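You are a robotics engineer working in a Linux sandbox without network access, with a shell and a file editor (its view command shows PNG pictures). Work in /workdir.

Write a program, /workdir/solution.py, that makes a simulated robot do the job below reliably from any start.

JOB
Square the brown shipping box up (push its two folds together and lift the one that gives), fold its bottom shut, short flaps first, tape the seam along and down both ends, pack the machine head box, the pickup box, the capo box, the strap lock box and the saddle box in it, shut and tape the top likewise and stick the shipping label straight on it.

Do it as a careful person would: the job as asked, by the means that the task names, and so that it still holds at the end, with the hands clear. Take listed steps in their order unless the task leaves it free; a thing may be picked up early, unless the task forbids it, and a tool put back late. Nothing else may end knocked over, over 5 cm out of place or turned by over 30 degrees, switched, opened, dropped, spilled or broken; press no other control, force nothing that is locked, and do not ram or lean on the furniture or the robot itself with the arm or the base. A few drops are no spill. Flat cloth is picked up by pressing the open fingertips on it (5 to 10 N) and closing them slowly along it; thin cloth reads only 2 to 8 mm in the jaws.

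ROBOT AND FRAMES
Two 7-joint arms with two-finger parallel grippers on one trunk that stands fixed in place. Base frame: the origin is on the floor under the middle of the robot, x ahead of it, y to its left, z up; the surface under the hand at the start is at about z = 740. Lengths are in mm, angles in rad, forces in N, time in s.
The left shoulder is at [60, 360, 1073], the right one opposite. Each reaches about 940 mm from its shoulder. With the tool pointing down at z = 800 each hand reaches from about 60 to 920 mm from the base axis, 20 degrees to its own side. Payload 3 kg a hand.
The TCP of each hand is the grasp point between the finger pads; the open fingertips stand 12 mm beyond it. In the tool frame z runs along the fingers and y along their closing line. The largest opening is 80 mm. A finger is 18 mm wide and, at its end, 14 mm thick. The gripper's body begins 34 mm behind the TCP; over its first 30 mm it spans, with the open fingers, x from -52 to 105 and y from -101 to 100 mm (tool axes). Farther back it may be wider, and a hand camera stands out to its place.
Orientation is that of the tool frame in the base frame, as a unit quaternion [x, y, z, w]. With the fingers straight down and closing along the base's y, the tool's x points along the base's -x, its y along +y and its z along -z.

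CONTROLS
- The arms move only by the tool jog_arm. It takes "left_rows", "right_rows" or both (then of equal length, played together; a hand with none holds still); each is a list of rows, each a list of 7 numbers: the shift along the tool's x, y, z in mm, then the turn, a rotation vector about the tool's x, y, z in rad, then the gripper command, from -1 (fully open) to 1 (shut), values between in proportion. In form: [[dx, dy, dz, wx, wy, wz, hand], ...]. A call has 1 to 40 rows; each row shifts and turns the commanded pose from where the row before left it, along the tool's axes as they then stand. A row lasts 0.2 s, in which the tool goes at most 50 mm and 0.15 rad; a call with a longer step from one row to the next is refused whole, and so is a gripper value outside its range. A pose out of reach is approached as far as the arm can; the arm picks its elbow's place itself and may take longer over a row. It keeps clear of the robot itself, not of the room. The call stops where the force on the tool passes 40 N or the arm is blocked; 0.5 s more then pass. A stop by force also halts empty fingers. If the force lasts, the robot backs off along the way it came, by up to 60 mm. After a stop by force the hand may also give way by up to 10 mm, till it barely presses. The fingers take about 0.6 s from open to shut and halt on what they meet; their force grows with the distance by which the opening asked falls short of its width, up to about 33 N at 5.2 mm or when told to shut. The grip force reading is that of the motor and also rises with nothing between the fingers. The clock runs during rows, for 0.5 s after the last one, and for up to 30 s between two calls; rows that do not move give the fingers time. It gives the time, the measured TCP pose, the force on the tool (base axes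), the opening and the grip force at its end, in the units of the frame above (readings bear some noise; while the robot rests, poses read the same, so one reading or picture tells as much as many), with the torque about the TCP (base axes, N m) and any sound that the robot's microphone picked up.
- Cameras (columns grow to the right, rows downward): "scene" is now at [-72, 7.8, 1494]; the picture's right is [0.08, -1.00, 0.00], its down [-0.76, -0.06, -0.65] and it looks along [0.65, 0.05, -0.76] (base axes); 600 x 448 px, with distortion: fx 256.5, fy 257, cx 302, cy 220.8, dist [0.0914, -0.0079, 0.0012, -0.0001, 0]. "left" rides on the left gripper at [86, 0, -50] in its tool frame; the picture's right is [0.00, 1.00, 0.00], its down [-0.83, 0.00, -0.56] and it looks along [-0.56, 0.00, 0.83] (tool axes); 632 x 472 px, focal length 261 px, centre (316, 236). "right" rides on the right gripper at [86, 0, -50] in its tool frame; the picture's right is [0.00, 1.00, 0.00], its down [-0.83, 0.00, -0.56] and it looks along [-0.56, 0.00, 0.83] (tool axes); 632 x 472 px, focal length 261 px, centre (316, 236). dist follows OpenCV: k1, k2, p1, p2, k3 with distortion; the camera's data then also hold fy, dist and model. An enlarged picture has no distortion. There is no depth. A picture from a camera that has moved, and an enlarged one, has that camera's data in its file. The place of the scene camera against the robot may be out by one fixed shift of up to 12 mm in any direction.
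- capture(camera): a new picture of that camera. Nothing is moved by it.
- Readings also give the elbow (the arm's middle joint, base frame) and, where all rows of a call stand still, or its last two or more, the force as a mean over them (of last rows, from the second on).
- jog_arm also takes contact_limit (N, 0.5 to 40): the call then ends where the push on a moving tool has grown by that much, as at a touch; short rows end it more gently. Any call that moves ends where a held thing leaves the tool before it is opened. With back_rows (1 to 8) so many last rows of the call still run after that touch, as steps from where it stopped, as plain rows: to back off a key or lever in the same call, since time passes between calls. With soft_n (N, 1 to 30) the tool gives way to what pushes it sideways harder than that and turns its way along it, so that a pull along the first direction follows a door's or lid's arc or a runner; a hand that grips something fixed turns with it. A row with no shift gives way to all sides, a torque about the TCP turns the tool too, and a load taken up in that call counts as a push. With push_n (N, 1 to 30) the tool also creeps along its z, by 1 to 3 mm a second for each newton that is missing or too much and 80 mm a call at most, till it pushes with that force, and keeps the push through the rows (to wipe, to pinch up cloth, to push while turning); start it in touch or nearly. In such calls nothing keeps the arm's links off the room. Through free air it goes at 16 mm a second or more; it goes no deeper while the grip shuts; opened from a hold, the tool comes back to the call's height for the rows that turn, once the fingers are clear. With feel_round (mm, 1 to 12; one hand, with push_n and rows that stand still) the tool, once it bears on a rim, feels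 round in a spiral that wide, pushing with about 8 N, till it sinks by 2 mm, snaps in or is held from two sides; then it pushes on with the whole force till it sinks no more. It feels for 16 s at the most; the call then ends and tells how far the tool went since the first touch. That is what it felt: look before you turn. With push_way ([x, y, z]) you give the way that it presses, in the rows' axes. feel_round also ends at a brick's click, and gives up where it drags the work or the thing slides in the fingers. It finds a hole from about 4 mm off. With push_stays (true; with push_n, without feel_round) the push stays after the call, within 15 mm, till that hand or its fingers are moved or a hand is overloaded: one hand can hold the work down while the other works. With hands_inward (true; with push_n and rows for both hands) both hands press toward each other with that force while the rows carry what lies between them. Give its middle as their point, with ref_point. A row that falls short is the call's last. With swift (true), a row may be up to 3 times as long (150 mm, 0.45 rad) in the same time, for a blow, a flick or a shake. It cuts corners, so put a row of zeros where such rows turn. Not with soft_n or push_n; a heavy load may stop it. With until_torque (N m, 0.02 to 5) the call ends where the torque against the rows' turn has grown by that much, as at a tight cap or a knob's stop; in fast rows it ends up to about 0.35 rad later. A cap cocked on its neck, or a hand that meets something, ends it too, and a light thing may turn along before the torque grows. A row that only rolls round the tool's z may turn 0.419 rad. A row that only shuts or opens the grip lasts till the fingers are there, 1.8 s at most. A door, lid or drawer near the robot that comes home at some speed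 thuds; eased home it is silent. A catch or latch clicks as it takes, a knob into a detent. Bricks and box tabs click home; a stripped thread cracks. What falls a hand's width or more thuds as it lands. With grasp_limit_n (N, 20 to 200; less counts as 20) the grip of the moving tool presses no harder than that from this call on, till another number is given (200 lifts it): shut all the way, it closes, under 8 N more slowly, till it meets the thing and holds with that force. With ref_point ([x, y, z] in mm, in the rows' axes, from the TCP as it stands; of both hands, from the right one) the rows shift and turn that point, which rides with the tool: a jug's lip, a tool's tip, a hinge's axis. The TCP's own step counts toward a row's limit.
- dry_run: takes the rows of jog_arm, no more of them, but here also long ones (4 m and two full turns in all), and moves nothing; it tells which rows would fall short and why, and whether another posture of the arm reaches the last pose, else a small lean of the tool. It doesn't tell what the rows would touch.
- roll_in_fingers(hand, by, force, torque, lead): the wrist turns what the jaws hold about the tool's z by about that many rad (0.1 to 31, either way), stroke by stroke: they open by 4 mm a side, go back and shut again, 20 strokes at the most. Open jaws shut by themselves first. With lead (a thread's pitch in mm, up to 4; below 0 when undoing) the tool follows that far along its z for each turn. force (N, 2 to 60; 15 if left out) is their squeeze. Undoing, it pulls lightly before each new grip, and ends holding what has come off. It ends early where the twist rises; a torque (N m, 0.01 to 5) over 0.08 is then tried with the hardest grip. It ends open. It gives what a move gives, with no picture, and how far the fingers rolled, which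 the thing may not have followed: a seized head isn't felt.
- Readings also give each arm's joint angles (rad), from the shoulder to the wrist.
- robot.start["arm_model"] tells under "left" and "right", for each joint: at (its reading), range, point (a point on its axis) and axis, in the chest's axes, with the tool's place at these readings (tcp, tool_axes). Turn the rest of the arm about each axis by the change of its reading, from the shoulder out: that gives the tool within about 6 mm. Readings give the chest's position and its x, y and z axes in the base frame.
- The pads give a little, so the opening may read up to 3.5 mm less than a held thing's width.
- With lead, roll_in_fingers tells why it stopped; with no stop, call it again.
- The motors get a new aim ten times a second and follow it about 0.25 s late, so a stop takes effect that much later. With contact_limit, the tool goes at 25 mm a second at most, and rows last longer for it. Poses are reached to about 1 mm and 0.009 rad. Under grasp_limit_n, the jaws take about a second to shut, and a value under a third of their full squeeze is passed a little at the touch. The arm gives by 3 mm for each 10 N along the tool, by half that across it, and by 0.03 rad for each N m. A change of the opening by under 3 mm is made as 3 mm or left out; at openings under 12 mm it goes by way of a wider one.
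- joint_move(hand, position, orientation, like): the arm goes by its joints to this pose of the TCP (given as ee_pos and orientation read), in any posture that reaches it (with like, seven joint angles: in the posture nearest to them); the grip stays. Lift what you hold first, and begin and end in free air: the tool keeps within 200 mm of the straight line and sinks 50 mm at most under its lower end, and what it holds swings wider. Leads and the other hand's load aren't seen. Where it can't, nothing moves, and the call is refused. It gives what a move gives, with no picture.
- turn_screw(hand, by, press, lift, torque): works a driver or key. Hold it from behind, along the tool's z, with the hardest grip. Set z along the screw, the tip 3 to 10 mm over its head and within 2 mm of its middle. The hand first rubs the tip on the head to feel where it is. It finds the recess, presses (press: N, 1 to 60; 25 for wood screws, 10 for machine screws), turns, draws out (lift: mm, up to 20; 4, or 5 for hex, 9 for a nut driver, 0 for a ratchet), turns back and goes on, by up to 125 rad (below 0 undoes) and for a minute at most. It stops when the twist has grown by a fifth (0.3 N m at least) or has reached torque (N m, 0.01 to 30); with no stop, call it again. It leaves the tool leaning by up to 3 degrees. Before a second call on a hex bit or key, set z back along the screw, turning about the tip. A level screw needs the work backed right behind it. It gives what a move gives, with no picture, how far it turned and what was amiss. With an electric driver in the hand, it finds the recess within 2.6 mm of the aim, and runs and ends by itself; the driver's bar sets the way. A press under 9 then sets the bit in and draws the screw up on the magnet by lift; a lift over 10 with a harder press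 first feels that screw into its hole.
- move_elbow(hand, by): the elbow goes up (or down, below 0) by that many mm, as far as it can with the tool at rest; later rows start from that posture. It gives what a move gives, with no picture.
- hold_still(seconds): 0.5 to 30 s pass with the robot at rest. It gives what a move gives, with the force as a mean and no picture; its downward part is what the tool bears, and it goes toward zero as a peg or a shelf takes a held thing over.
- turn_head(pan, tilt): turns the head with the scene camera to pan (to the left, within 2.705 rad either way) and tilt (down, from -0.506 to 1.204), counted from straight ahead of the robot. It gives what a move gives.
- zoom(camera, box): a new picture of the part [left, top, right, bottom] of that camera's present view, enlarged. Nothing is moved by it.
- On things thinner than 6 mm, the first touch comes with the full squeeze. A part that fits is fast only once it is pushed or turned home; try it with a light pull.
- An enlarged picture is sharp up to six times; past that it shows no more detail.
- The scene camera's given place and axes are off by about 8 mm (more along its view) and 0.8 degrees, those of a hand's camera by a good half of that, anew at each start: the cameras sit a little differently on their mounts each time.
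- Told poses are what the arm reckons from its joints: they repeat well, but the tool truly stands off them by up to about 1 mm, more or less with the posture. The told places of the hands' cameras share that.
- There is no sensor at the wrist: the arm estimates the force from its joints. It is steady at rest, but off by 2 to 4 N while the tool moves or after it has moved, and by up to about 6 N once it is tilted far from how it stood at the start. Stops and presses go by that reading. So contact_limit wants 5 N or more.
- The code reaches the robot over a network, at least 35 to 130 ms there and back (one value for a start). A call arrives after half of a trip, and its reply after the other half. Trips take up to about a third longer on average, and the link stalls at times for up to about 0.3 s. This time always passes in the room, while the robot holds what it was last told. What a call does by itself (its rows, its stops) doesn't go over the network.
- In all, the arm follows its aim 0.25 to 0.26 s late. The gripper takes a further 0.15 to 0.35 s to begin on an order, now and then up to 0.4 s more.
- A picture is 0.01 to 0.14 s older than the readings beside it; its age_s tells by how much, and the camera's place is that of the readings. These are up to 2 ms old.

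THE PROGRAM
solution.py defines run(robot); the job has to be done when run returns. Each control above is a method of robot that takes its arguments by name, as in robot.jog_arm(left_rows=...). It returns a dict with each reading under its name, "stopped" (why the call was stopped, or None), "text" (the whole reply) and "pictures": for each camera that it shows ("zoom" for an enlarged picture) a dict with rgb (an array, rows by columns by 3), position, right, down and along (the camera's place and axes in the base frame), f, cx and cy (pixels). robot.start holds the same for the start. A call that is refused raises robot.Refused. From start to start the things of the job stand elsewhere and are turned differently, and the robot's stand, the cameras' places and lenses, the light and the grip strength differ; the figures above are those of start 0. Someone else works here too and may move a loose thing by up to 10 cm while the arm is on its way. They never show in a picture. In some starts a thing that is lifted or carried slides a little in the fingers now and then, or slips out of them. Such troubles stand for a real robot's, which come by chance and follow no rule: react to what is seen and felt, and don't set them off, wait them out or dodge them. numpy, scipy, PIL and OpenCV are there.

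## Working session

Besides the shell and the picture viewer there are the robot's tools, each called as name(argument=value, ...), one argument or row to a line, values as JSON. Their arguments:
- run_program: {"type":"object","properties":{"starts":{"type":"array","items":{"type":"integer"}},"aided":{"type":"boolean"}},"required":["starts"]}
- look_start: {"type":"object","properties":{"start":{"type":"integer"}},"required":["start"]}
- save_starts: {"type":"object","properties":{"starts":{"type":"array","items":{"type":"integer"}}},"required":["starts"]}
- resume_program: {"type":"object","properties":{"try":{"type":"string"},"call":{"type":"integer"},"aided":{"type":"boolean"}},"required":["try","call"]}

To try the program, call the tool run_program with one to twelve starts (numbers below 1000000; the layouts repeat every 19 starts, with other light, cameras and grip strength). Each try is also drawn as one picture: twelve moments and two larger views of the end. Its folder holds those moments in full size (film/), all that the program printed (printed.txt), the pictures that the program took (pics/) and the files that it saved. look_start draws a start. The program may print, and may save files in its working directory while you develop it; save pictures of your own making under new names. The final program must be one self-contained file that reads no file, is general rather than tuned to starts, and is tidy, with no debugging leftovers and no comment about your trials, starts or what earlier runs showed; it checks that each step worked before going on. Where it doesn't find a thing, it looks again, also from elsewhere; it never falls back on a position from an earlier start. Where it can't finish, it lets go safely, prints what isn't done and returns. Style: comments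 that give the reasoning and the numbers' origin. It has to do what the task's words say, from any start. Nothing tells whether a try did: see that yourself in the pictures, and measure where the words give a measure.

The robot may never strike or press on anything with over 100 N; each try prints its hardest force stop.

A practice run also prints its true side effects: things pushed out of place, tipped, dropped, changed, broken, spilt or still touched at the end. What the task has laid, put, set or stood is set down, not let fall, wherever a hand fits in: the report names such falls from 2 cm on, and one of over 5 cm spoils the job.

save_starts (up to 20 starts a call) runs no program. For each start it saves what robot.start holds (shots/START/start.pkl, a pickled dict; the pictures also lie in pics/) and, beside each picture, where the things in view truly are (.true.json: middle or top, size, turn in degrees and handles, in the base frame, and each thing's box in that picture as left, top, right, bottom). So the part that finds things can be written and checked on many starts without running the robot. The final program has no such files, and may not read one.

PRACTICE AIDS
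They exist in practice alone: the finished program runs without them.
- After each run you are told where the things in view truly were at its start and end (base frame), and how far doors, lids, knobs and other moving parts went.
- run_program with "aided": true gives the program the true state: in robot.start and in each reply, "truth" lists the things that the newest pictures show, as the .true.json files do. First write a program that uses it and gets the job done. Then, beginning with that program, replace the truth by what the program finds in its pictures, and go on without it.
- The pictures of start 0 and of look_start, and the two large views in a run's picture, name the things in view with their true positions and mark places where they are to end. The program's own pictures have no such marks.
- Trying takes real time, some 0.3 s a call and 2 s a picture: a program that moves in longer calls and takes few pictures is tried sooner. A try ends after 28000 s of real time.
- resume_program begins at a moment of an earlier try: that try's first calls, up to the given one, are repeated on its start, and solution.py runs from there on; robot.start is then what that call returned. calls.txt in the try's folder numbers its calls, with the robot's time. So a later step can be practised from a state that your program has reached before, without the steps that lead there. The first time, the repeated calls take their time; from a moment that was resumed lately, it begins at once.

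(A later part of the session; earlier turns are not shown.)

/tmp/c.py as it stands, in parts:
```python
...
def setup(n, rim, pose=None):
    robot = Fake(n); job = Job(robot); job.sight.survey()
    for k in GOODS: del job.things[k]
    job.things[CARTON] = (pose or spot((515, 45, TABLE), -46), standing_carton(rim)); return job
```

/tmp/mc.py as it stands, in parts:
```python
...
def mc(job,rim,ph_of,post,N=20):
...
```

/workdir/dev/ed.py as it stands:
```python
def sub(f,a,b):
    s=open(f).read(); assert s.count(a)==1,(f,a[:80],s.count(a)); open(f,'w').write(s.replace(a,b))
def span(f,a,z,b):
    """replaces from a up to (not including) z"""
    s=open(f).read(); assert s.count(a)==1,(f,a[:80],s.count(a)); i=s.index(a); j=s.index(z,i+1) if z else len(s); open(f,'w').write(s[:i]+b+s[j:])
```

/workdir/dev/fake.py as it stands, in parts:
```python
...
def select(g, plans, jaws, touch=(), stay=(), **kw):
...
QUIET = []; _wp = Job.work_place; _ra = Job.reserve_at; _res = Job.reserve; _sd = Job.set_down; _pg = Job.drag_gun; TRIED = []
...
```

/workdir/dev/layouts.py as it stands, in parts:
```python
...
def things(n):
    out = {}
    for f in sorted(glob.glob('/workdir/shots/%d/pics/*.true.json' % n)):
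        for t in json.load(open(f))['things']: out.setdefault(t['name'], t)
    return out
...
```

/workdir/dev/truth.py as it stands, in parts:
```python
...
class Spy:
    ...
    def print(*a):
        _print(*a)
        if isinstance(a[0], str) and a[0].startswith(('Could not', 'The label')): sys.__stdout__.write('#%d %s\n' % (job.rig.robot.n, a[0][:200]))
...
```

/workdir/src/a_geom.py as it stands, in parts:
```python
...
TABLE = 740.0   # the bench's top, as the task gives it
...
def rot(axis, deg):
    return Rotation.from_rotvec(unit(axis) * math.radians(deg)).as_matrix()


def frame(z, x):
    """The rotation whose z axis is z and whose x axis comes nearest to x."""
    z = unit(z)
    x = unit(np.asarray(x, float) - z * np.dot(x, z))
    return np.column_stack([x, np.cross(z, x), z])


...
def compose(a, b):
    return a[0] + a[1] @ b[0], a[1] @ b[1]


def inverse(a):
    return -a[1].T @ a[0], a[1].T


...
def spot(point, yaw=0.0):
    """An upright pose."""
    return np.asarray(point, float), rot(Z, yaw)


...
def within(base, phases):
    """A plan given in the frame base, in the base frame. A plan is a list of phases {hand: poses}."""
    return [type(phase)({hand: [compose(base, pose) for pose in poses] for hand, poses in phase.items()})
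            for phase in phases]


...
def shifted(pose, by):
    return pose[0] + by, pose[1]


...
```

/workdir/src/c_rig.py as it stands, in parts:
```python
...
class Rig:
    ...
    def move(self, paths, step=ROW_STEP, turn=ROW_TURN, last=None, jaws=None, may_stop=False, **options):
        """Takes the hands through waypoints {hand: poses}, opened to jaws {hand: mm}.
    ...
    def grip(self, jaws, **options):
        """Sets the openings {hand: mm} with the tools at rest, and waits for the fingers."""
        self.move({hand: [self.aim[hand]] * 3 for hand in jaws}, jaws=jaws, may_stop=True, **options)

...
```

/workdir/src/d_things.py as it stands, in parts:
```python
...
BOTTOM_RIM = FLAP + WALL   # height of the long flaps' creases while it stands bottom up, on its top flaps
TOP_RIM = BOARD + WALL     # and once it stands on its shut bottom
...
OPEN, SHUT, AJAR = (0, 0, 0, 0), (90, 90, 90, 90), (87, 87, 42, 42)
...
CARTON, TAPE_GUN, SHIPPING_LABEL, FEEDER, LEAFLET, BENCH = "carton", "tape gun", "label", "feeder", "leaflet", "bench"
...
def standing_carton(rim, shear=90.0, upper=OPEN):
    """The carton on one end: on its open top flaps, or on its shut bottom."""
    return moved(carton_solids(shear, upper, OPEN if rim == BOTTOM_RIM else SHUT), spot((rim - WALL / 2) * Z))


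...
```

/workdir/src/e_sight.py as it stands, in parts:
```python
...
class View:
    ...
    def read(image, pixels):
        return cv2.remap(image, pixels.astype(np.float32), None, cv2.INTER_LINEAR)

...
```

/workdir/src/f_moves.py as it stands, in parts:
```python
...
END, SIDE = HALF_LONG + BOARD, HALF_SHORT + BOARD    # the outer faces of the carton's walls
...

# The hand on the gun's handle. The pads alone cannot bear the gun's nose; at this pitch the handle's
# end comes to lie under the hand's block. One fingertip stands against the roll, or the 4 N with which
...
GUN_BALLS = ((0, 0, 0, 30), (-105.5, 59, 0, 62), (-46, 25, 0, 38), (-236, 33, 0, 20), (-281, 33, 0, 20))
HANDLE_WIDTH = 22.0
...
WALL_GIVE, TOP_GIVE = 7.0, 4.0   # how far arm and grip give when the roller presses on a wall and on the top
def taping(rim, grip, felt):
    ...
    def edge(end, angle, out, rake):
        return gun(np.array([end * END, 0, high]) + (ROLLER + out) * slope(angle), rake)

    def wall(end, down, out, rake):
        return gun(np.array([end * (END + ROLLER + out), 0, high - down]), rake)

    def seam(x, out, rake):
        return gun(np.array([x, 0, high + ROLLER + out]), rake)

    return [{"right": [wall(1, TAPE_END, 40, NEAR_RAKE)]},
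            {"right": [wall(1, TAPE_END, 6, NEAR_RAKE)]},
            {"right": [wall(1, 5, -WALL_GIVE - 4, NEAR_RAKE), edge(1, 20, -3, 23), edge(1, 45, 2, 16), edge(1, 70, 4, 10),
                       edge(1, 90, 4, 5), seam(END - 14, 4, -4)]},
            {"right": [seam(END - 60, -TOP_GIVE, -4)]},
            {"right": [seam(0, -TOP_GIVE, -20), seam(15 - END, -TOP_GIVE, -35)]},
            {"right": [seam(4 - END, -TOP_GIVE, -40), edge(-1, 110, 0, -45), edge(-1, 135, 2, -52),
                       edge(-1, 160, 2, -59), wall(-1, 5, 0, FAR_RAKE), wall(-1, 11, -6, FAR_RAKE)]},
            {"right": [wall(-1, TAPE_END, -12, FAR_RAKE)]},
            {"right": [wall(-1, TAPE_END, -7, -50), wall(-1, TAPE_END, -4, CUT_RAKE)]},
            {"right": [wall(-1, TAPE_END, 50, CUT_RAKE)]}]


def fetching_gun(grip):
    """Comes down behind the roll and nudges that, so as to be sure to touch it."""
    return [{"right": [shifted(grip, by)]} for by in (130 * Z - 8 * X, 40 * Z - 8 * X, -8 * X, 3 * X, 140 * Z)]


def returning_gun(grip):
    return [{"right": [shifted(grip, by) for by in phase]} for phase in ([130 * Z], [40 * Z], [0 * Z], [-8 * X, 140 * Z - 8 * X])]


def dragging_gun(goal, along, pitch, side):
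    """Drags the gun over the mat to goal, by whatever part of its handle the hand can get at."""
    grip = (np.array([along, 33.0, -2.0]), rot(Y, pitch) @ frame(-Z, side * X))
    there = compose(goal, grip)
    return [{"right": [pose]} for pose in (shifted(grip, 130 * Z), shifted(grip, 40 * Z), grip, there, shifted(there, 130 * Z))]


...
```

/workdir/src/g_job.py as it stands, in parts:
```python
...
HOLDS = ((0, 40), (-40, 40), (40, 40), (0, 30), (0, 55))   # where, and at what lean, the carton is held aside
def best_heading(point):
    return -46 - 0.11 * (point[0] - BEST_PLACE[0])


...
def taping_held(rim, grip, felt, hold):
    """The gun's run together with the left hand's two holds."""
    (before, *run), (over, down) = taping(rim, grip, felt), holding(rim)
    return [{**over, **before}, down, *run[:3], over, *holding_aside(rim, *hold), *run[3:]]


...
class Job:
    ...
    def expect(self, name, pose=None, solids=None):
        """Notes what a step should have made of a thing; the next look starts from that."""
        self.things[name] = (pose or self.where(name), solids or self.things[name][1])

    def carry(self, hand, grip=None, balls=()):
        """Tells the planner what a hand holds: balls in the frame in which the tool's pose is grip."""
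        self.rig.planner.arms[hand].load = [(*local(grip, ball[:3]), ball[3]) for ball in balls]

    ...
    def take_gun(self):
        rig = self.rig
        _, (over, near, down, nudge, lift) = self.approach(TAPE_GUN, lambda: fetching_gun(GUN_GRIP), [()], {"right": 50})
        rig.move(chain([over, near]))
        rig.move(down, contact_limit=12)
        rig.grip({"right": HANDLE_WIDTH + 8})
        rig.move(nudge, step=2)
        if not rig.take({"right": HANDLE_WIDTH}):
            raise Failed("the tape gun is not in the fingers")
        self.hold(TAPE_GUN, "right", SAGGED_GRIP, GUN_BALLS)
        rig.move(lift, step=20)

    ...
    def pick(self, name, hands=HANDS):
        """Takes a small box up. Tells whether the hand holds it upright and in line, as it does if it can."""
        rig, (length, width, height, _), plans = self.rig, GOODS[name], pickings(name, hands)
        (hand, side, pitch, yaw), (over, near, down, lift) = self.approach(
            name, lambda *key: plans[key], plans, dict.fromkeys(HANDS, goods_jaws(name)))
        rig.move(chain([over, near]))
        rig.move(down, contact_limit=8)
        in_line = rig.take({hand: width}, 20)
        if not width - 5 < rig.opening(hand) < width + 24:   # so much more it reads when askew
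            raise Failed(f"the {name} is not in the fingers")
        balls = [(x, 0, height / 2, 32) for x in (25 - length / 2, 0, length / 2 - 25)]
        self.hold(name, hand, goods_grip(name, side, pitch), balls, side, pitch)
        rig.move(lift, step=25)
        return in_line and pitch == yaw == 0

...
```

```bash
cd /workdir && cat dev/c.py; echo ------; cat /tmp/mc.py; echo ------; cat /tmp/d1.py; echo ------; cat /tmp/d4.py; echo -----; cat dev/truth.py
```

```text
import sys
sys.argv=['x']; __name__='m'
exec(open('/workdir/dev/fake.py').read())
def setup(n, rim, pose=None):
    robot = Fake(n); job = Job(robot); job.sight.survey()
    for k in GOODS: del job.things[k]
    job.things[CARTON] = (pose or spot((515, 45, TABLE), -46), standing_carton(rim)); return job
------
exec(open('/workdir/dev/c.py').read())
np.set_printoptions(precision=2)
rng=np.random.default_rng(1)
def sagged(shift,turn): return compose(inverse((np.array(shift,float),rot(Y,turn))),GUN_GRIP)
def mc(job,rim,ph_of,post,N=20):
    g=job.rig; arm=g.planner.arms['right']; bad=0; devs=[]
    nom=None
    for k in range(N+1):
        gr=sagged([2+rng.normal()*1.5*(k>0),0,4.7+rng.normal()*2*(k>0)],-2+rng.normal()*(k>0)); felt=rng.normal(0,2.5,3)*[1,0,1]*(k>0)
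        car=compose(job.where(CARTON),spot([*rng.normal(0,1.5,2)*(k>0),0],rng.normal(0,0.5)*(k>0)))
        poses=densify({'right':[arm.pose(post)]+chain(within(car,taping(rim,gr,felt)))['right']},12,0.08)[0]['right']
        T,res=arm.follow(post[None],poses); m=np.minimum(T[0]-arm.low,arm.high-T[0]).min()
        if nom is None: nom=T[0,-1]
        bad+=m<0.03; devs.append(np.abs(T[0,-1]-nom).max())
    return bad,max(devs)
for rim in (BOTTOM_RIM,TOP_RIM):
  for p in ((450,-15),(470,45),(515,45),(515,-20),(560,45),(515,110),(580,0),(450,100)):
    pose=spot((*p,TABLE),best_heading(p)); job=setup(0,rim,pose); g=job.rig
    for k in (TAPE_GUN,SHIPPING_LABEL): del job.things[k]
    job.expect(CARTON,solids=standing_carton(rim,upper=SHUT)); job.carry('right',GUN_GRIP,GUN_BALLS); QUIET.append(0); t=time.time()
    sp,key,post=g.select({h:within(pose,taping_held(rim,SAGGED_GRIP,np.zeros(3),h)) for h in HOLDS},{'left':80},[CARTON])
    print(rim,p,'%.2f'%sp,key,post and post['right'],post and mc(job,rim,None,post['right']),'%.0fs'%(time.time()-t),flush=True)
------
exec(open('/workdir/dev/c.py').read()); exec(open('/workdir/dev/logs.py').read())
src=open('/workdir/dev/truth.py').read(); exec(src[src.index('def plain'):src.index('def true_carton')])
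st=rich(pickle.load(open('/workdir/runs/084_start67/step_06.pkl','rb')))
R={n:r for n,name,r,kw in readings('/workdir/runs/084_start67',186,212) if 'left_joint angles' in r}
robot=Fake(10); robot.start=dict(robot.start,**{k:v for k,v in st['start'].items() if k in('arm_model','chest position')}); job=Job(robot); g=job.rig
job.things.update(st['things']); g.room.wall,g.room.front=st['wall'],st['front']; del job.things[TAPE_GUN]; job.carry('right',GUN_GRIP,GUN_BALLS)
job.expect(CARTON,solids=standing_carton(BOTTOM_RIM,upper=SHUT)); carton=job.where(CARTON)
np.set_printoptions(precision=2)
for n in (sorted(R)):
    if n in (189,196,206,211,212): print(n,R[n]['right_joint angles'],R[n]['left_joint angles'])
g.reply=R[212]; g.aim={h:g.pose(h) for h in HANDS}
grip=compose(inverse((np.array([2,0,4.7]),rot(Y,-2))),GUN_GRIP)
for key in HOLDS:
    ph=within(carton,taping_held(BOTTOM_RIM,grip,np.array([-2,0,0.]),key))[6:]
    print(key,g.select({0:ph},{},[CARTON],stay=['right'])[0])
    why(g,[{**ph[0],'right':[g.aim['right']]}]+ph[1:],[CARTON],['right'])
print('----')
g.reply=R[189]; g.aim={h:g.pose(h) for h in HANDS}
arm=g.planner.arms['right']
for name,gr,felt in (('nominal',GUN_GRIP,np.zeros(3)),('real',grip,np.array([-1,0,0.]))):
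    ph=within(carton,taping(BOTTOM_RIM,gr,felt)); poses=densify({'right':[g.aim['right']]+chain(ph)['right']},30,0.12)[0]['right']
    T,res=arm.follow(g.joints()['right'][None],poses); print(name,res); 
    e=[np.sqrt(np.linalg.eigvalsh(arm.step_to(q[None],p)[2])[0,0]) for q,p in zip(T[0],poses)]
    for q,x in list(zip(T[0],e))[::3]: print('  ',q,'%.3f'%x)
for key in HOLDS: 
    r=g.select({0:within(carton,taping_held(BOTTOM_RIM,GUN_GRIP,np.zeros(3),key))},{'left':80},[CARTON]); print(key,r[0],r[2])
------
exec(open('/workdir/dev/logs.py').read()); import re
from scipy.spatial.transform import Rotation
for d in sorted(glob.glob('runs/08[46]_*')):
    if not glob.glob(d+'/trace.txt'): continue
    L=open(d+'/trace.txt').read().split('\n'); groups=[]; cur=[]
    for l in L:
        m=re.search(r'#(\d+) (feel\(-X|laid = )',l)
        if m: cur.append((int(m.group(1)),m.group(2)))
        elif cur and 'NOTE' not in l: groups.append(cur); cur=[]
    if not groups: continue
    R={n:(r if isinstance(r,str) else {k:v for k,v in r.items() if k not in('pictures','truth')}) for n,_,r,_ in readings(d)}
    for g in groups:
        f=[n for n,k in g if k[0]=='f']; go=[n for n,k in g if k[0]=='l']
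        w=np.array([0.695,-0.719,0]); ax=np.array([0.719,0.695,0])
        F=lambda n:np.array(R[n]['right_contact_force'])@w; T=lambda n:np.array(R[n]['right_torque'])@ax; P=lambda n:np.array(R[n]['right_ee_pos'])@w
        idle=np.mean([F(n) for n in f[:3]]); t0=np.mean([T(n) for n in f[:3]])
        heard=' '.join(R[n].get('heard','') for n in range(f[0],go[0]+1)) if go else '-'
        print(d[5:],f[-1],'grip %.0f'%R[f[-1]]['right_finger_force'],'F',np.round([F(n)-idle for n in f[-4:]],1),'T0 %.2f'%t0,np.round([T(n)-t0 for n in f[-4:]],2),'w',R[f[-1]]['right_grip_width'],heard.count('rip'))
-----

# ---- development: aided harness
import copy, sys, re
FROM = None      # (run folder, step) to resume from
UNTIL = 99; SKIP = ()
SAVE = True
TRUTH = {}
def tline():
    out = []
    for n, t in TRUTH.items():
        if n == 'brown shipping box': out.append('BOX %s y%s t%s' % (t['centre'], t['yaw'], t['tilt']))
        elif n.startswith('brown shipping box ') and 'now' in t and 'back wall' not in n and abs(t['now']) > 1.5: out.append(''.join(w[0] for w in n.split()[3:]) + ':%g' % t['now'])
    return ' '.join(sorted(out))
REPLAY = None    # (run, call): feed that run's replies up to the call
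def run_dir(run): return glob.glob('/workdir/runs/%03d_start%s' % (run if isinstance(run, tuple) else (run, '*')))[0]
def packed(r):
    if isinstance(r, str): return r
    return dict(r, pictures={c: dict(p, rgb=cv2.imencode('.png', np.ascontiguousarray(p['rgb']))[1].tobytes()) for c, p in r.get('pictures', {}).items()})
def unpack(r):
    if isinstance(r, str): return r
    return dict(r, pictures={c: dict(p, rgb=cv2.imdecode(np.frombuffer(p['rgb'], np.uint8), 1)) for c, p in r.get('pictures', {}).items()})
def read_log(run):
    out = {}
    with open(run_dir(run) + '/log.pkl', 'rb') as f:
        while True:
            try: n, name, r, *_ = pickle.load(f)
            except EOFError: return out
            out[n] = (name, r)
class Spy:
    def __init__(s, robot, n=0): s.robot = robot; s.start = robot.start; s.Refused = robot.Refused; s.n = n; s.last = robot.start; s.log = open('log.pkl', 'wb'); s.old = {n: x for n, x in read_log(REPLAY[0]).items() if n <= REPLAY[1]} if REPLAY else {}
    def __getattr__(s, name):
        f = getattr(s.robot, name)
        def call(**kw):
            if s.n + 1 in s.old:
                was, r = s.old[s.n + 1]; assert was == name, ('replay differs', s.n + 1, was, name); r = unpack(r)
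            else:
                try: r = f(**kw)
                except s.Refused as e: r = str(e)
            s.n += 1; pickle.dump((s.n, name, packed(r), kw), s.log); s.log.flush()
            if isinstance(r, str): print('   REFUSED', name, r[:200]); raise s.Refused(r)
            for t in r.get('truth', []): TRUTH[t['name']] = t
            if 'left_joint angles' in r:
                s.last = r
                extra = [l for l in r['text'].split('\n') if l and not (l.split(':')[0] in r and l.startswith(('left', 'right', 'clock', 'chest', 'head', 'stops so far', 'hardest press')))]
                if extra: print('   NOTE #%d' % s.n, name, [e[:200] for e in extra])
                if name == 'joint_move':
                    d = np.abs(np.array(r[kw['hand'] + '_joint angles']) - kw['like']).max()
                    if d > 0.1: print('   posture off by %.2f' % d)
            return r
        return call
def plain(x):
    if isinstance(x, Solid): return {'__solid': dict(x.__dict__)}
    if isinstance(x, Unknown): return {'__unknown': dict(x.__dict__)}
    if isinstance(x, dict): return {k: plain(v) for k, v in x.items()}
    if isinstance(x, (list, tuple)): return type(x)(plain(v) for v in x)
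    return x
def rich(x):
    if isinstance(x, dict) and '__unknown' in x: u = Unknown((), ()); u.__dict__.update(x['__unknown']); return u
    if isinstance(x, dict) and '__solid' in x: d = x['__solid']; return Solid(d['pose'][0], d['half'], d['colour'], d['pose'][1], d['round'], d.get('vague', False))
    if isinstance(x, dict): return {k: rich(v) for k, v in x.items()}
    if isinstance(x, (list, tuple)): return type(x)(rich(v) for v in x)
    return x
def true_carton(pose, shear, lying):
    """(pose, shear) of the carton by the truth, in the frame nearest to the expected one"""
    t = TRUTH.get('brown shipping box'); w = TRUTH.get('brown shipping box left wall', {}).get('now'); b = TRUTH.get('brown shipping box back wall', {}).get('now')
    if w is None and b is not None: w = 180 - b
    if t is None: return None
    if lying: return compose(spot([*t['centre'][:2], TABLE], t['yaw']), spot((-115, 0, 0))), w or shear
    h = heading(pose[1][:, 0]); yaw = h + wrap(t['yaw'] - h, 180); R = rot(Z, yaw)
    s = shear if w is None else min((w, 180 - w), key=lambda a: abs(a - shear) + (0 if a == w else 0.01))
    if w is not None and abs(w - 90) < 15: s = w if (t['centre'][2] > 830) else 180 - w
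    c = np.array([*t['centre'][:2], TABLE]); d = R @ (HALF_SHORT * rot(Z, s) @ X + BOARD / 2 * Y)
    return (min((c + d, c - d), key=lambda p: np.linalg.norm(p - pose[0])), R), s
def pack_view(v): return dict(rgb=cv2.imencode('.png', v.raw)[1].tobytes(), pic=v.pic, balls=v.balls, camera=v.camera, error=v.error.values.copy(), mat=v.mat)
_View = View.__init__; SHOWN = []
def view_init(v, camera, picture, error, mat, balls):
    _View(v, camera, picture, error, mat, balls); v.raw = np.ascontiguousarray(picture['rgb']); v.pic = {k: x for k, x in picture.items() if k != 'rgb'}; v.mat = mat
    SHOWN.append(v)
View.__init__ = view_init
def record(sight, kind, name, **more):
    g = sight.rig
    if SAVE: pickle.dump(plain(dict(kind=kind, name=name, views=[pack_view(v) for v in SHOWN], things=dict(sight.things), truth=dict(TRUTH), call=g.robot.n, **more)), open('look_%04d.pkl' % g.robot.n, 'wb'))
def versus(name, pose, solids, shear=None):
    if name == CARTON:
        got = true_carton(pose, shear or JOB.shear, corners(pose, solids)[:, 2].max() < TABLE + 185 and pose[0][2] < TABLE + 1 and abs(corners(ORIGIN, solids).mean(0)[0]) > 50); new = got and got[0]
    else: new = true_pose(name, TRUTH)
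    if new is None: return 'no truth'
    c = corners(ORIGIN, solids).mean(0) * [1, 1, 0]
    return 'ERR %s %.1f' % (local(pose, place(new, c))[:2] - c[:2], wrap(heading(new[1][:, 0]) - heading(pose[1][:, 0]), 180 if name in GOODS else 360))
_look, _held, _survey = Sight.look, Sight.held, Sight.survey
def told_look(s, name, *a, **k):
    before = s.things[name]; TRUTH.clear(); SHOWN.clear(); t0 = time.time(); m = _look(s, name, *a, **k); quiet = sys._getframe(1).f_code.co_name == 'look_round'
    if quiet and (not m or apart(before[0], m.pose())[0] < 6): return m
    record(s, 'look', name, before=before)
    if not m: print('   look #%d %s UNSEEN %s' % (s.rig.robot.n, name, [v.camera for v in SHOWN])); return m
    print('   look #%d %s %s share %.2f of %.0f moved %s %.1f' % (s.rig.robot.n, name, ''.join(v.camera[0] for v in SHOWN), m.share(), m.shown, local(before[0], m.pose()[0])[:2], wrap(heading(m.pose()[1][:, 0]) - heading(before[0][1][:, 0]))),
          m.values[6:] if len(m.values) > 6 else '', versus(name, m.pose(), m.solids(), m.values[6] if len(m.values) == 7 else None), tline() if name == CARTON else '', '%.0fs' % (time.time() - t0))
    return m
def told_held(s, name, hand, solids, grip):
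    TRUTH.clear(); SHOWN.clear(); new = _held(s, name, hand, solids, grip); tool = s.rig.pose(hand); pose = compose(tool, inverse(new))
    record(s, 'held', name, tool=tool, grip=grip, solids=solids); t = TRUTH.get('red tape gun' if name == TAPE_GUN else name); d = compose(grip, inverse(new))
    print('   held #%d' % s.rig.robot.n, name, 'UNSEEN' if new is grip else ('shift %s turn %s' % (d[0], np.degrees(turn_between(np.eye(3), d[1])))), 'ERR %s' % (local(pose, t['centre']) - ([-141.5, 50.5, 0] if name == TAPE_GUN else solids[0].pose[0])) if t else '')
    return new
def told_survey(s):
    _survey(s); TRUTH.update(layout_things(LAYOUT))
    say('survey', ' '.join('%s %s (%.2f)' % (m.name[:4], '%d %d %.1f' % (*m.pose()[0][:2], heading(m.pose()[1][:, 0])) if m.name in (BENCH, LEAFLET) else versus(m.name, m.pose(), m.solids())[4:], m.share()) for m in s.models)); del s.models
    print({c: e.values for c, e in s.errors.items()})
Sight.look, Sight.held, Sight.survey = told_look, told_held, told_survey
def which_layout(start):
    m = re.search(r'start(\d+)', os.getcwd())
    if m: return int(m.group(1)) % 19
    return min(range(19), key=lambda n: np.linalg.norm(np.array(pickle.load(open('/workdir/shots/%d/start.pkl' % n, 'rb'))['right_ee_pos']) - start['right_ee_pos']))
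_move = Rig.move; TRACE = [True]; PEEK = [False]
def peek(g, tag=''):
    TRUTH.clear(); g.robot.capture(camera='scene'); print('      peek #%d' % g.robot.n, tag, tline())
def traced(g, paths, *a, **k):
    try: return _move(g, paths, *a, **k)
    finally:
        if TRACE[0]:
            fr = sys._getframe(1); tag = fr.f_code.co_name
            while fr.f_code.co_name in ('grip', 'take', 'press', 'go', 'feel', 'ready', '<genexpr>'): fr = fr.f_back
            r = g.reply; src = SOURCE[fr.f_lineno - 1].strip().replace('rig.', '')[:34]
            print('  %4.0f #%d %-34s' % (r['clock'], g.robot.n, src), ' | '.join('%s F%s d%s T%.2f w%.1f' % (h[0], g.force(h), g.pose(h)[0] - g.aim[h][0], np.array(r.get(h + '_torque', [0, 0, 0])) @ JOB.things[CARTON][0][1][:, 1] if CARTON in JOB.things else 0, g.opening(h)) for h in HANDS if h in paths or np.linalg.norm(g.force(h)) > 5))
            if PEEK[0] and tag not in ('press', 'grip'): peek(g)
Rig.move = traced
_select = Rig.select
def told(g, plans, *a, **k):
    r = _select(g, plans, *a, **k)
    if sys._getframe(1).f_code.co_name == 'ready': print('   plan', r[1], '%.1f' % r[0])
    return r
Rig.select = told
SOURCE = open('solution.py').read().split('\n') if os.path.exists('solution.py') else []
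def state(job):
    g = job.rig
    return plain(dict(n=g.robot.n, things=dict(job.things), wall=g.room.wall, front=g.room.front, aim=g.aim, jaws=g.jaws, load={h: g.planner.arms[h].load for h in HANDS}, layout=LAYOUT,
                      job={k: v for k, v in job.__dict__.items() if k not in ('rig', 'sight', 'things', 'room')}, sight={k: v for k, v in job.sight.__dict__.items() if k not in ('rig', 'things', 'job')},
                      start={k: v for k, v in g.robot.start.items() if k != 'truth'}, reply={k: v for k, v in g.reply.items() if k not in ('pictures', 'truth')}))
def say(*a): sys.__stdout__.write(' '.join(map(str, a)) + '\n'); print(*a)
def make(robot):
    global LAYOUT, JOB
    sys.stdout = open('trace.txt', 'w', buffering=1)
    spy = Spy(robot); first = 0
    if FROM:
        st = rich(pickle.load(open(run_dir(FROM[0]) + '/step_%02d.pkl' % FROM[1], 'rb'))); first = FROM[1]; LAYOUT = st['layout']
        spy.start = st['start']; spy.n = st['n']
    else: LAYOUT = which_layout(robot.start)
    JOB = job = Job(spy); g = job.rig
    if FROM:
        job.things.update(st['things']); g.room.wall, g.room.front, g.aim, g.jaws, g.reply = st['wall'], st['front'], st['aim'], st['jaws'], st['reply']
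        for h in HANDS: g.planner.arms[h].load = st['load'][h]; g.planner.arms[h].opening = g.opening(h)
        job.__dict__.update(st['job']); job.sight.__dict__.update(st['sight'])
        print('resumed at clock', robot.start.get('clock'), 'saved', g.reply['clock'])
    return job, first
def before(job, i): pass
_print = print
def run(robot):
    global print
    job, first = make(robot); t0 = time.time()
    def print(*a):
        _print(*a)
        if isinstance(a[0], str) and a[0].startswith(('Could not', 'The label')): sys.__stdout__.write('#%d %s\n' % (job.rig.robot.n, a[0][:200]))
    for i, step in enumerate(job.steps()):
        if i < first or i in SKIP: continue
        pickle.dump(state(job), open('step_%02d.pkl' % i, 'wb'))
        if i > UNTIL: break
        print('== step %d at call %d, clock %.0f, real %.0f: %s' % (i, job.rig.robot.n, job.rig.reply['clock'], time.time() - t0, step[0])); before(job, i)
        if not job.do(*step): say('FAILED step', i); break
    peek(job.rig, 'end')
```

```bash
cd /workdir && cat src/a_geom.py; sed -n 40,140p runs/087_start65/trace.txt | cut -c1-190
```

```text
"""Erect a shipping carton, tape it, pack five small boxes in it, close it and label it.

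Lengths are in mm and angles in degrees, except joint angles and the robot's rows (rad).
A pose is a pair (position, rotation matrix) in the base frame.
"""
import math
from collections import namedtuple
from contextlib import contextmanager, suppress

import cv2
import numpy as np
from scipy.spatial.transform import Rotation

X, Y, Z = np.eye(3)
HANDS = ("left", "right")
ORIGIN = (np.zeros(3), np.eye(3))
TABLE = 740.0   # the bench's top, as the task gives it


class Failed(Exception):
    """A step did not work out; the text says what was seen or felt."""


# ---------------------------------------------------------------- geometry

def unit(v):
    v = np.asarray(v, float)
    return v / np.linalg.norm(v)


def sin(deg):
    return math.sin(math.radians(deg))


def cos(deg):
    return math.cos(math.radians(deg))


def wrap(deg, period=360.0):
    return (deg + period / 2) % period - period / 2


def heading(v):
    return math.degrees(math.atan2(v[1], v[0]))


def slope(deg):
    """The direction that rises by deg from x."""
    return np.array([cos(deg), 0.0, sin(deg)])


def rot(axis, deg):
    return Rotation.from_rotvec(unit(axis) * math.radians(deg)).as_matrix()


def frame(z, x):
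    """The rotation whose z axis is z and whose x axis comes nearest to x."""
    z = unit(z)
    x = unit(np.asarray(x, float) - z * np.dot(x, z))
    return np.column_stack([x, np.cross(z, x), z])


def turn_between(R0, R1):
    """The turn from R0 to R1 as a rotation vector in R0's axes (rad)."""
    return Rotation.from_matrix(R0.T @ R1).as_rotvec()


def compose(a, b):
    return a[0] + a[1] @ b[0], a[1] @ b[1]


def inverse(a):
    return -a[1].T @ a[0], a[1].T


def place(pose, points):
    """Points given in a pose's frame, in the base frame."""
    return np.asarray(points, float) @ pose[1].T + pose[0]


def local(pose, points):
    return (np.asarray(points, float) - pose[0]) @ pose[1]


def spot(point, yaw=0.0):
    """An upright pose."""
    return np.asarray(point, float), rot(Z, yaw)


class Afresh(dict):
    """A phase that the left arm goes to by its joints, in whatever posture suits the phases after it."""


def within(base, phases):
    """A plan given in the frame base, in the base frame. A plan is a list of phases {hand: poses}."""
    return [type(phase)({hand: [compose(base, pose) for pose in poses] for hand, poses in phase.items()})
            for phase in phases]


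def chain(phases):
    """A plan as one path for each of its hands; a hand waits through the phases without it."""
    paths = {}
    for hand in HANDS:
        own = [phase[hand] for phase in phases if hand in phase]
        for phase in phases if own else []:
            path = paths.setdefault(hand, [])
            path += phase.get(hand) or (path[-1:] or own[0][:1]) * len(next(iter(phase.values())))
    return paths


def apart(a, b):
    """How far two poses are from each other, in mm and in degrees."""
    return np.linalg.norm(a[0] - b[0]), math.degrees(np.linalg.norm(turn_between(a[1], b[1])))


def shifted(pose, by):
    return pose[0] + by, pose[1]


def tool_at(point, R, feature):
    """The tool pose that brings a point of the hand (tool axes) to a point of the room."""
    return np.asarray(point, float) - R @ np.asarray(feature, float), R


def between(a, b, share):
    turn = Rotation.from_rotvec(turn_between(a[1], b[1]) * share).as_matrix()
    return a[0] + (b[0] - a[0]) * share, a[1] @ turn


def densify(paths, step, turn, last=None):
    """Cuts the legs of equally long paths into pieces of at most step mm (last, on the last leg) and turn rad.

    Returns the poses after each piece, and for each the index of the waypoint it leads to.
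    """
    out, legs = {hand: [] for hand in paths}, []
    count = len(next(iter(paths.values())))
    for k in range(1, count):
        n = max(max(np.linalg.norm(p[k][0] - p[k - 1][0]) / (last if last and k == count - 1 else step),
                    np.linalg.norm(turn_between(p[k - 1][1], p[k][1])) / turn) for p in paths.values())
        n = max(1, math.ceil(n - 1e-6))
        legs += [k] * n
        for hand, p in paths.items():
            out[hand] += [between(p[k - 1], p[k], (i + 1) / n) for i in range(n)]
    return out, legs


def steps(a, b, size):
    """Values from a to b, both included, at most size apart."""
    return np.linspace(a, b, max(1, math.ceil(abs(b - a) / size)) + 1)


def grid(middle, reach, size=20):
    """Points at one height round a middle, at most size apart."""
    return np.array([middle + [x, y, 0] for x in steps(-reach, reach, size) for y in steps(-reach, reach, size)])

   380 #228 go(3, 6)                           l F[ 1.5 -1.4 20.4] d[ 0.2 -0.2  7.5] T0.16 w78.1 | r F[ 3.7 -1.7  5.4] d[ 0.5 -0.7  4.3] T0.17 w22.1
   381 #229 move({"left": over["left"]}, step= l F[-0.6  0.3  0.6] d[-0.4  0.2  0.3] T-0.01 w80.1 | r F[ 2.8 -1.3  6.9] d[ 0.6 -0.5  4.3] T0.31 w22.1
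   plan None -9.0
Could not tape its bottom: no posture of the arms serves for the move.
   382 #230 self.move({hand: [shifted(self.aim r F[ 0.3 -1.4 -8.5] d[ 0.6 -0.2  0.1] T0.17 w22.1
   plan 0 0.0
   NOTE #233 joint_move ['heard: snap']
   REFUSED joint_move it found no way there; nothing moved
   REFUSED joint_move it found no way there; nothing moved
   posture off by 0.10
   posture off by 0.12
   397 #241 move(near, step=25)                r F[ 0.8 -0.2 -3.6] d[-0.1  0.9  0.3] T0.22 w22.1
   398 #242 move(down, step=8)                 r F[ 0.3  0.1 -3.4] d[-0.1  1.2  0.2] T-0.35 w22.1
   401 #243 grip({"right": 50})                r F[ 1.   0.2 -0.4] d[-0.3 -0.2  0.5] T-0.12 w50.1
   403 #244 move(away, step=25)                r F[ 1.2  0.  -1.8] d[-0.3  0.1 -0.3] T-0.09 w50.1
   plan () 0.2
   look #261 tape gun slr share 0.88 of 1834 moved [-1.  -1.5] -0.1  ERR [-1.3 -1. ] -0.2  2s
   432 #262 move(chain([over, near]))          r F[-0.3  0.8 -0.8] d[-0.6  0.8  1.1] T-0.28 w50.1
   435 #263 move(down, contact_limit=12)       r F[-0.2 -0.8  3.2] d[-0.6 -0.2  1.7] T0.01 w50.1
   436 #264 grip({"right": HANDLE_WIDTH + 8})  r F[-1.2 -0.8  3.5] d[-0.6 -0.1  1.6] T-0.05 w30.0
   438 #265 move(nudge, step=2)                r F[-3.9 -0.8  3.4] d[-1.4  0.2  1.6] T-0.05 w30.0
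   440 #266 if not take({"right": HANDLE_WIDTH r F[-3.2 -0.4  2.7] d[-0.1  0.2  1.6] T-0.17 w22.1
   443 #267 move(lift, step=20)                r F[-0.2  0.5 -4.4] d[-0.  -0.5 -0.4] T-0.08 w22.1
   plan (0, 40) 0.4
   REFUSED joint_move it found no way there; nothing moved
   posture off by 0.12
   look #276 carton sl share 0.86 of 1682 moved [ 1.2 -1. ] 0.1  ERR [-0.1 -0.5] -0.2 BOX [453.0, -19.0, 877.0] y-46.0 t90 bbf:89.8 fbf:89.8 lbf:89.7 lw:89.8 rbf:89.7 rw:89.8 2s
   held #279 tape gun shift [ 6.5 -0.  -3.5] turn [-0.   0.6  0. ] ERR [-0.6 -0.5  0.3]
   460 #280 move(chain([over, down]), step=12, l F[-0.6  0.9 22. ] d[0.4 0.1 7.9] T-0.10 w80.1 | r F[ 1.7 -0.6 -6.2] d[-0.4 -0.3  0.7] T0.08 w22.1
   462 #281 go(1, 10)                          l F[-0.8  0.1 21.8] d[ 0.3 -0.   7.8] T-0.12 w80.1 | r F[ 0.9 -1.5 -6.9] d[-0.3  0.4  0.4] T0.20 w22.1
   464 #282 feel(-X, 4.5, 6 + WALL_GIVE)       l F[-0.8  0.7 21.7] d[ 0.3 -0.   7.8] T-0.10 w80.1 | r F[ 0.9 -1.9 -7. ] d[-0.2  0.1  0.3] T0.11 w22.1
   465 #283 feel(-X, 4.5, 6 + WALL_GIVE)       l F[-0.7  0.7 21.7] d[ 0.3 -0.   7.8] T-0.10 w80.1 | r F[ 1.1 -1.4 -7.3] d[-0.   0.2 -0.1] T0.05 w22.1
   467 #284 feel(-X, 4.5, 6 + WALL_GIVE)       l F[-0.8  0.7 21.6] d[ 0.3 -0.   7.8] T-0.11 w80.1 | r F[ 1.3 -1.2 -7. ] d[-0.2 -0.2  0.4] T0.20 w22.1
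   468 #285 feel(-X, 4.5, 6 + WALL_GIVE)       l F[-0.8  0.7 21.7] d[ 0.3 -0.   7.8] T-0.11 w80.1 | r F[ 1.7 -1.3 -7.1] d[-0.4 -0.   0.2] T0.03 w22.1
   470 #286 feel(-X, 4.5, 6 + WALL_GIVE)       l F[-0.8  0.7 21.7] d[ 0.3 -0.   7.8] T-0.11 w80.1 | r F[ 2.4 -2.6 -7.6] d[ 0.1 -0.3 -0.1] T-0.07 w22.1
   471 #287 feel(-X, 4.5, 6 + WALL_GIVE)       l F[-0.9  0.8 21.9] d[ 0.3 -0.   7.8] T-0.09 w80.1 | r F[ 2.5 -3.  -7.3] d[ 0.6 -1.   0.3] T-0.31 w22.1
   473 #288 feel(-X, 4.5, 6 + WALL_GIVE)       l F[-1.   0.8 21.9] d[ 0.3 -0.   7.8] T-0.10 w80.1 | r F[ 2.9 -3.  -7.1] d[ 1.1 -0.6  0.4] T-0.24 w22.1
   475 #289 feel(-X, 4.5, 6 + WALL_GIVE)       l F[-1.1  0.9 21.8] d[ 0.3 -0.   7.8] T-0.10 w80.1 | r F[ 3.9 -3.3 -6.1] d[ 1.2 -1.1  1. ] T-0.37 w22.1
   476 #290 feel(-X, 4.5, 6 + WALL_GIVE)       l F[-1.2  0.9 21.8] d[ 0.3 -0.   7.8] T-0.10 w80.1 | r F[ 3.4 -3.7 -6.3] d[ 1.7 -1.3  0.6] T-0.45 w22.4
   486 #292 laid = {"near end": go(2, 5)}      l F[-0.6  1.4 21.3] d[ 0.2 -0.   7.8] T-0.10 w80.1 | r F[ 1.7  0.  -7.1] d[-0.8  0.4  0.2] T0.15 w22.1
   487 #293 feel(-Z, 10, 4 + TOP_GIVE)         l F[-0.7  0.7 21.3] d[ 0.2 -0.   7.8] T-0.11 w80.1 | r F[ 2.1 -0.2 -7.2] d[-0.9  0.3  0.2] T0.20 w22.1
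   489 #294 feel(-Z, 10, 4 + TOP_GIVE)         l F[-0.7  0.7 21.3] d[ 0.2 -0.   7.8] T-0.11 w80.1 | r F[ 1.2  0.7 -6.6] d[-0.9  0.   0.5] T0.21 w22.1
   NOTE #295 jog_arm ['heard: rip']
   490 #295 feel(-Z, 10, 4 + TOP_GIVE)         l F[-0.4  0.4 20.6] d[ 0.2 -0.   7.7] T-0.12 w80.1 | r F[1.8 0.2 2.8] d[-0.8  0.2  2.5] T0.18 w22.1
   NOTE #296 jog_arm ['heard: rip']
   493 #296 go(3, 6)                           l F[-0.1  0.3 20.4] d[ 0.1 -0.1  7.6] T-0.12 w80.1 | r F[ 2.  -1.4  2. ] d[-0.5 -0.9  2.4] T0.26 w22.1
   494 #297 move({"left": over["left"]}, step= l F[-1.8  0.2  0. ] d[0.1 0.7 0.5] T-0.06 w80.1
   plan (0, 40) -0.3
   NOTE #298 joint_move ['heard: rip']
   posture off by 0.13
   504 #301 move(down, step=15, last=GENTLY)   l F[-7.3  3.6 17.2] d[0.6 0.1 7.8] T-0.16 w80.1
   NOTE #302 jog_arm ['heard: rip, rip, rip, rip']
   510 #302 laid["seam"] = go(4, 10)           l F[-4.8  2.9 17. ] d[0.9 0.3 7.8] T-0.15 w80.1 | r F[ 1.1  0.5 -0.9] d[-1.2  0.3  1. ] T-0.35 w22.1
   517 #303 laid["far end"] = go(5, 5) | go(6, l F[-4.8  2.3 17.4] d[1.  0.4 7.8] T-0.13 w80.1 | r F[-1.3  2.1 -5.6] d[-1.9  1.1  0.9] T0.43 w22.1
   NOTE #304 jog_arm ['heard: rip']
   520 #304 laid["far end"] = go(5, 5) | go(6, l F[-4.7  2.4 17.4] d[1.  0.4 7.8] T-0.13 w80.1 | r F[-1.6  2.1 -5.8] d[-2.4  1.7  1.8] T0.56 w23.2
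   524 #305 go(7, 4)                           l F[-6.   3.3 18.4] d[1.  0.3 7.8] T-0.17 w80.1 | r F[ 1.4  0.4 -5.3] d[-0.6  0.6  2.2] T0.07 w23.2
   526 #306 move({"right": [shifted(aim["right l F[-4.9  2.6 17.4] d[1.  0.3 7.8] T-0.13 w80.1 | r F[ 1.2  0.2 -5. ] d[-1.4  0.6  1.6] T0.14 w23.2
   526 #307 move({"right": [shifted(aim["right l F[-4.6  2.3 17.2] d[1.  0.3 7.8] T-0.15 w80.1 | r F[-1.   2.2 -4. ] d[-2.   1.6  2.5] T0.27 w23.2
   528 #308 move({"right": [shifted(aim["right l F[-4.4  2.  17.1] d[1.  0.3 7.8] T-0.12 w80.1 | r F[-3.3  4.9 -1.7] d[-4.2  2.   3.1] T0.50 w23.2
   528 #309 move({"right": [shifted(aim["right l F[-4.   2.  16.8] d[1.1 0.3 7.8] T-0.11 w80.1 | r F[-5.4  6.1 -0.8] d[-5.9  3.2  4.1] T0.54 w23.5
   530 #310 move({"right": [shifted(aim["right l F[-3.5  1.7 16.7] d[1.1 0.2 7.8] T-0.12 w80.1 | r F[-6.8  6.7  0.4] d[-6.3  4.3  4.1] T0.52 w23.8
   532 #311 go(8, 8)                           l F[-4.3  1.7 16.9] d[1.1 0.2 7.8] T-0.11 w80.1 | r F[ 2.  -0.9 -6.1] d[-1.1  0.3  1.7] T0.03 w23.2
   533 #312 move(over)                         l F[-3.7  0.8 -1.8] d[-0.5  0.3  0.3] T-0.20 w80.1 | r F[ 1.7 -0.6 -6.4] d[-0.8  0.5  1.6] T0.21 w23.2
   plan 0 0.0
   NOTE #315 joint_move ['heard: snap']
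   posture off by 0.11
   REFUSED joint_move it found no way there; nothing moved
   posture off by 0.13
   plan None -9.0
Could not tape its bottom: no posture of the arms serves for the move.
   plan None -9.0
FAILED step 6
      peek #321 end BOX [454.0, -18.0, 877.0] y-46.0 t90 bbf:90.2 fbf:90.2 lbf:90 lw:89.8
```

```bash
cd /workdir && PYTHONPATH=dev python3 - <<'E'
from ed import *
span('src/f_moves.py', "# The hand on the gun's handle.", "GUN_BALLS", '''# The hand on the gun's handle, 4 mm clear of the roll. The pads alone cannot bear the gun's nose; at
# this pitch the handle's end comes to lie under the hand's block.
GUN_GRIP = (np.array([-184.0, 33.0, -4.0]), rot(Y, -26) @ frame(-Z, X))
SAGGED_GRIP = compose(inverse((np.array([1.5, 0, 5.0]), rot(Y, -2.0))), GUN_GRIP)   # as measured once it is lifted
''')
span('src/f_moves.py', "def fetching_gun", "def dragging_gun", '''def fetching_gun(grip):
    return [{"right": [shifted(grip, up * Z)]} for up in (130, 40, 0, 140)]


''')
sub('src/f_moves.py', '''[wall(1, 5, -WALL_GIVE - 4, NEAR_RAKE), edge(1, 20, -3, 23), edge(1, 45, 2, 16), edge(1, 70, 4, 10),
                       edge(1, 90, 4, 5), seam(END - 14, 4, -4)]''', '''[wall(1, 5, -WALL_GIVE - 4, NEAR_RAKE), edge(1, 20, -3, 0.85 * NEAR_RAKE), edge(1, 45, 2, 0.6 * NEAR_RAKE),
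                       edge(1, 70, 4, 0.35 * NEAR_RAKE), edge(1, 90, 4, 0.15 * NEAR_RAKE), seam(END - 14, 4, -4)]''')
sub('src/g_job.py', "over, near, down, nudge, lift", "over, near, down, lift")
sub('src/g_job.py', '''        rig.grip({"right": HANDLE_WIDTH + 8})
        rig.move(nudge, step=2)
''', '')
sub('src/g_job.py', "returning_gun", "fetching_gun")
E
cat dev/fake.py | head -80; cat > /tmp/mc2.py <<'E'
import sys; RK=[float(a) for a in sys.argv[1:]]
src=open('/tmp/mc.py').read(); exec(src[:src.index('for rim in')])
for NEAR_RAKE in RK:
 print('RAKE',NEAR_RAKE)
 for rim in (BOTTOM_RIM,TOP_RIM):
  for p in ((450,-15),(470,45),(515,45),(515,-20),(560,45),(515,110),(580,0),(450,100)):
    pose=spot((*p,TABLE),best_heading(p)); job=setup(0,rim,pose); g=job.rig
    for k in (TAPE_GUN,SHIPPING_LABEL): del job.things[k]
    job.expect(CARTON,solids=standing_carton(rim,upper=SHUT)); job.carry('right',GUN_GRIP,GUN_BALLS); QUIET.append(0); t=time.time()
    sp,key,post=g.select({h:within(pose,taping_held(rim,SAGGED_GRIP,np.zeros(3),h)) for h in HOLDS},{'left':80},[CARTON])
    print(rim,p,'%.2f'%sp,key,post and post['right'],post and '%d %.2f'%mc(job,rim,None,post['right']),'%.0fs'%(time.time()-t),flush=True)
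E
(timeout 550 python3 /tmp/mc2.py 28 > /tmp/o28.txt 2>&1 &) ; timeout 550 python3 /tmp/mc2.py 50 > /tmp/o50.txt 2>&1; cat /tmp/o28.txt /tmp/o50.txt
```

```text
"""offline kinematic check: python3 dev/fake.py layouts [first_step last_step] [-v]"""
import sys, glob, os
os.environ['OMP_NUM_THREADS'] = os.environ['OPENBLAS_NUM_THREADS'] = '1'
for f in sorted(glob.glob('/workdir/src/*.py')) + ['/workdir/dev/world.py']: exec(compile(open(f).read(), f, 'exec'))
class Fake:
    class Refused(Exception): pass
    def __init__(s, n):
        s.start = pickle.load(open('/workdir/shots/%d/start.pkl' % n, 'rb')); s.n = n; s.clock = 0
        s.arms = {h: Arm(s.start['arm_model'][h], np.array(s.start['chest position'])) for h in HANDS}
        s.q = {h: np.array(s.start[h + '_joint angles']) for h in HANDS}; s.w = {h: 80. for h in HANDS}; s.inhand = {h: 0 for h in HANDS}
        s.aim = {h: s.arms[h].pose(s.q[h]) for h in HANDS}; s.start = dict(s.start, **s.reply())
    def reply(s):
        r = {'heard': 'rip snap', 'stopped': None, 'clock': s.clock, 'text': ''}
        for h in HANDS:
            p, R = s.arms[h].pose(s.q[h]); r.update({h + '_ee_pos': p, h + '_orientation': Rotation.from_matrix(R).as_quat(), h + '_contact_force': np.zeros(3), h + '_grip_width': s.w[h], h + '_joint angles': s.q[h]})
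        return r
    def jog_arm(s, **kw):
        t = 0
        for h in HANDS:
            poses = []
            for row in kw.get(h + '_rows', []):
                s.aim[h] = compose(s.aim[h], (np.array(row[:3]), Rotation.from_rotvec(row[3:6]).as_matrix())); poses.append(s.aim[h]); s.w[h] = max((1 - row[6]) * 40, s.inhand[h])
                if s.w[h] > s.inhand[h]: s.inhand[h] = 0
            if poses: s.q[h] = s.arms[h].follow(s.q[h][None], poses)[0][0, -1]; t = max(t, sum(max(0.2, np.linalg.norm(r[:3]) / 25 * ('contact_limit' in kw)) for r in kw[h + '_rows']))
        s.clock += t + 0.6; return s.reply()
    def joint_move(s, hand, position, orientation, like):
        s.clock += 1 + 1.5 * np.abs(s.q[hand] - like).max(); s.aim[hand] = (np.array(position), Rotation.from_quat(orientation).as_matrix())
        s.q[hand] = s.arms[hand].follow(np.array(like)[None], [s.aim[hand]])[0][0, -1]; return s.reply()
    def hold_still(s, seconds): s.clock += seconds; return s.reply()
def _take(g, widths, squeeze=200):
    g.robot.inhand.update(widths); g.grip({h: 0 for h in widths}); return True
def _press(g, hand, way, force, most):
    gone = most - 10; g.move({hand: [shifted(g.aim[hand], gone * way)]}); g.robot.clock += 5; return gone
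Rig.take, Rig.press = _take, _press
def _look(s, name, shape=None, guesses=((),), **kw):
    if shape: s.things[name] = (s.things[name][0], shape(*guesses[0]))
    return Model(name, s.things[name][0], None, guesses[0])
Sight.survey = lambda s: (fill_room(s.rig.room, s.rig.robot.n), s.rig.park()); Sight.look = _look; Sight.held = lambda s, name, hand, solids, grip: grip
LOG = []; _choose = Planner.choose; _select = Rig.select; VERB = '-v' in sys.argv
def choose(P, *a, **k): r = _choose(P, *a, **k); P.spares.append(r[0]); return r
def select(g, plans, jaws, touch=(), stay=(), **kw):
    g.planner.spares = []; sp, key, tracks = _select(g, plans, jaws, touch=touch, stay=stay, **kw)
    if QUIET: return sp, key, tracks
    if tracks is None: LOG.append('NONE')
    elif sp < 0.2 or len(g.planner.spares) > 1: LOG.append('%.1f%s' % (sp, ('#%d' % list(plans).index(key)) * (len(plans) > 1)))
    if sp < 0 and VERB:
        for k in ([key] if tracks is not None else list(plans)[:4]): LOG.append('\n   %s' % (k,)); why(g, plans[k], touch, stay, jaws, lambda x: LOG.append('\n' + x))
        LOG.append('\n')
    return sp, key, tracks
QUIET = []; _wp = Job.work_place; _ra = Job.reserve_at; _res = Job.reserve; _sd = Job.set_down; _pg = Job.drag_gun; TRIED = []
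def reserve(j, *a):
    QUIET.append(0)
    try: return _res(j, *a)
    finally: QUIET.pop()
def reserve_at(j, *a): TRIED.append(0); return _ra(j, *a)
def work_place(j, rim):
    TRIED.clear(); p, r = _wp(j, rim); LOG.append('W(%d,%d,%d)n%d:%.1f' % (*p[0][:2], heading(p[1][:, 0]), len(TRIED), r) if p else 'W-none'); return p, r
def set_down(j): name, hand = j.held[:2]; _sd(j); LOG.append('<%s %s -> %d,%d>' % (name[:4], hand[0], *j.where(name)[0][:2]))
def drag_gun(j, goal): a = j.where(TAPE_GUN); _pg(j, goal); LOG.append('<gun %s %d>' % ((place(goal, [-141.5, 50.5, 0]) - place(a, [-141.5, 50.5, 0]))[:2].round(), heading(goal[1][:, 0]) - heading(a[1][:, 0])))
Job.work_place, Job.reserve_at, Job.reserve, Job.set_down, Job.drag_gun = work_place, reserve_at, reserve, set_down, drag_gun
Planner.choose, Rig.select, Planner.spares = choose, select, []
import signal, collections
PROF = collections.Counter()
def sample(sig, fr):
    names = []
    while fr:
        if fr.f_code.co_filename.endswith(('g_job.py', 'c_rig.py')) and fr.f_code.co_name[0] != '<': names.append(fr.f_code.co_name)
        fr = fr.f_back
    PROF['>'.join(n for n in names[::-1] if n not in ('reserve', 'reserves', 'select'))] += 1
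    if time.time() - t0 > LIMIT: raise Failed('TIMEOUT')
LIMIT = 400; import atexit; atexit.register(lambda: signal.setitimer(signal.ITIMER_REAL, 0))
if __name__ == '__main__':
    signal.signal(signal.SIGALRM, sample); signal.setitimer(signal.ITIMER_REAL, 1, 1)
    args = [a for a in sys.argv[1:] if a[0] != '-']
    for a in sys.argv[1:]:
        if a.startswith('-x'): exec(a[2:])
    for n in (range(19) if args[0] == 'all' else eval('[%s]' % args[0])):
        t0 = time.time(); robot = Fake(n); job = Job(robot); out = []
        for i, (what, method, *a) in enumerate(job.steps()):
            if len(args) > 1 and i > int(args[1]): break
RAKE 28.0
187.0 (450, -15) -0.00 (40, 40) [ 1.91 -1.61 -1.67  2.16 -1.19  0.35  0.03] 0 0.10 8s
187.0 (470, 45) 0.25 (-40, 40) [-1.07  1.49  1.41  2.08 -1.29  0.19  0.23] 0 0.08 9s
187.0 (515, 45) 0.44 (0, 40) [-1.04  1.47  1.4   2.   -1.38  0.17  0.35] 0 0.07 3s
187.0 (515, -20) -0.00 (-40, 40) [-1.2   1.61  1.47  2.05 -1.29  0.32  0.14] 0 0.14 9s
RAKE 50.0
187.0 (450, -15) -9.00 None None None 2s
187.0 (470, 45) -9.00 None None None 2s
187.0 (515, 45) -9.00 None None None 2s
187.0 (515, -20) -9.00 None None None 2s
187.0 (560, 45) -9.00 None None None 2s
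187.0 (515, 110) -9.00 None None None 2s
187.0 (580, 0) -9.00 None None None 5s
187.0 (450, 100) -9.00 None None None 2s
104.6 (450, -15) -9.00 None None None 2s
104.6 (470, 45) -9.00 None None None 2s
104.6 (515, 45) -9.00 None None None 2s
104.6 (515, -20) -9.00 None None None 2s
104.6 (560, 45) -9.00 None None None 1s
104.6 (515, 110) -9.00 None None None 1s
104.6 (580, 0) -9.00 None None None 4s
104.6 (450, 100) -9.00 None None None 1s
```

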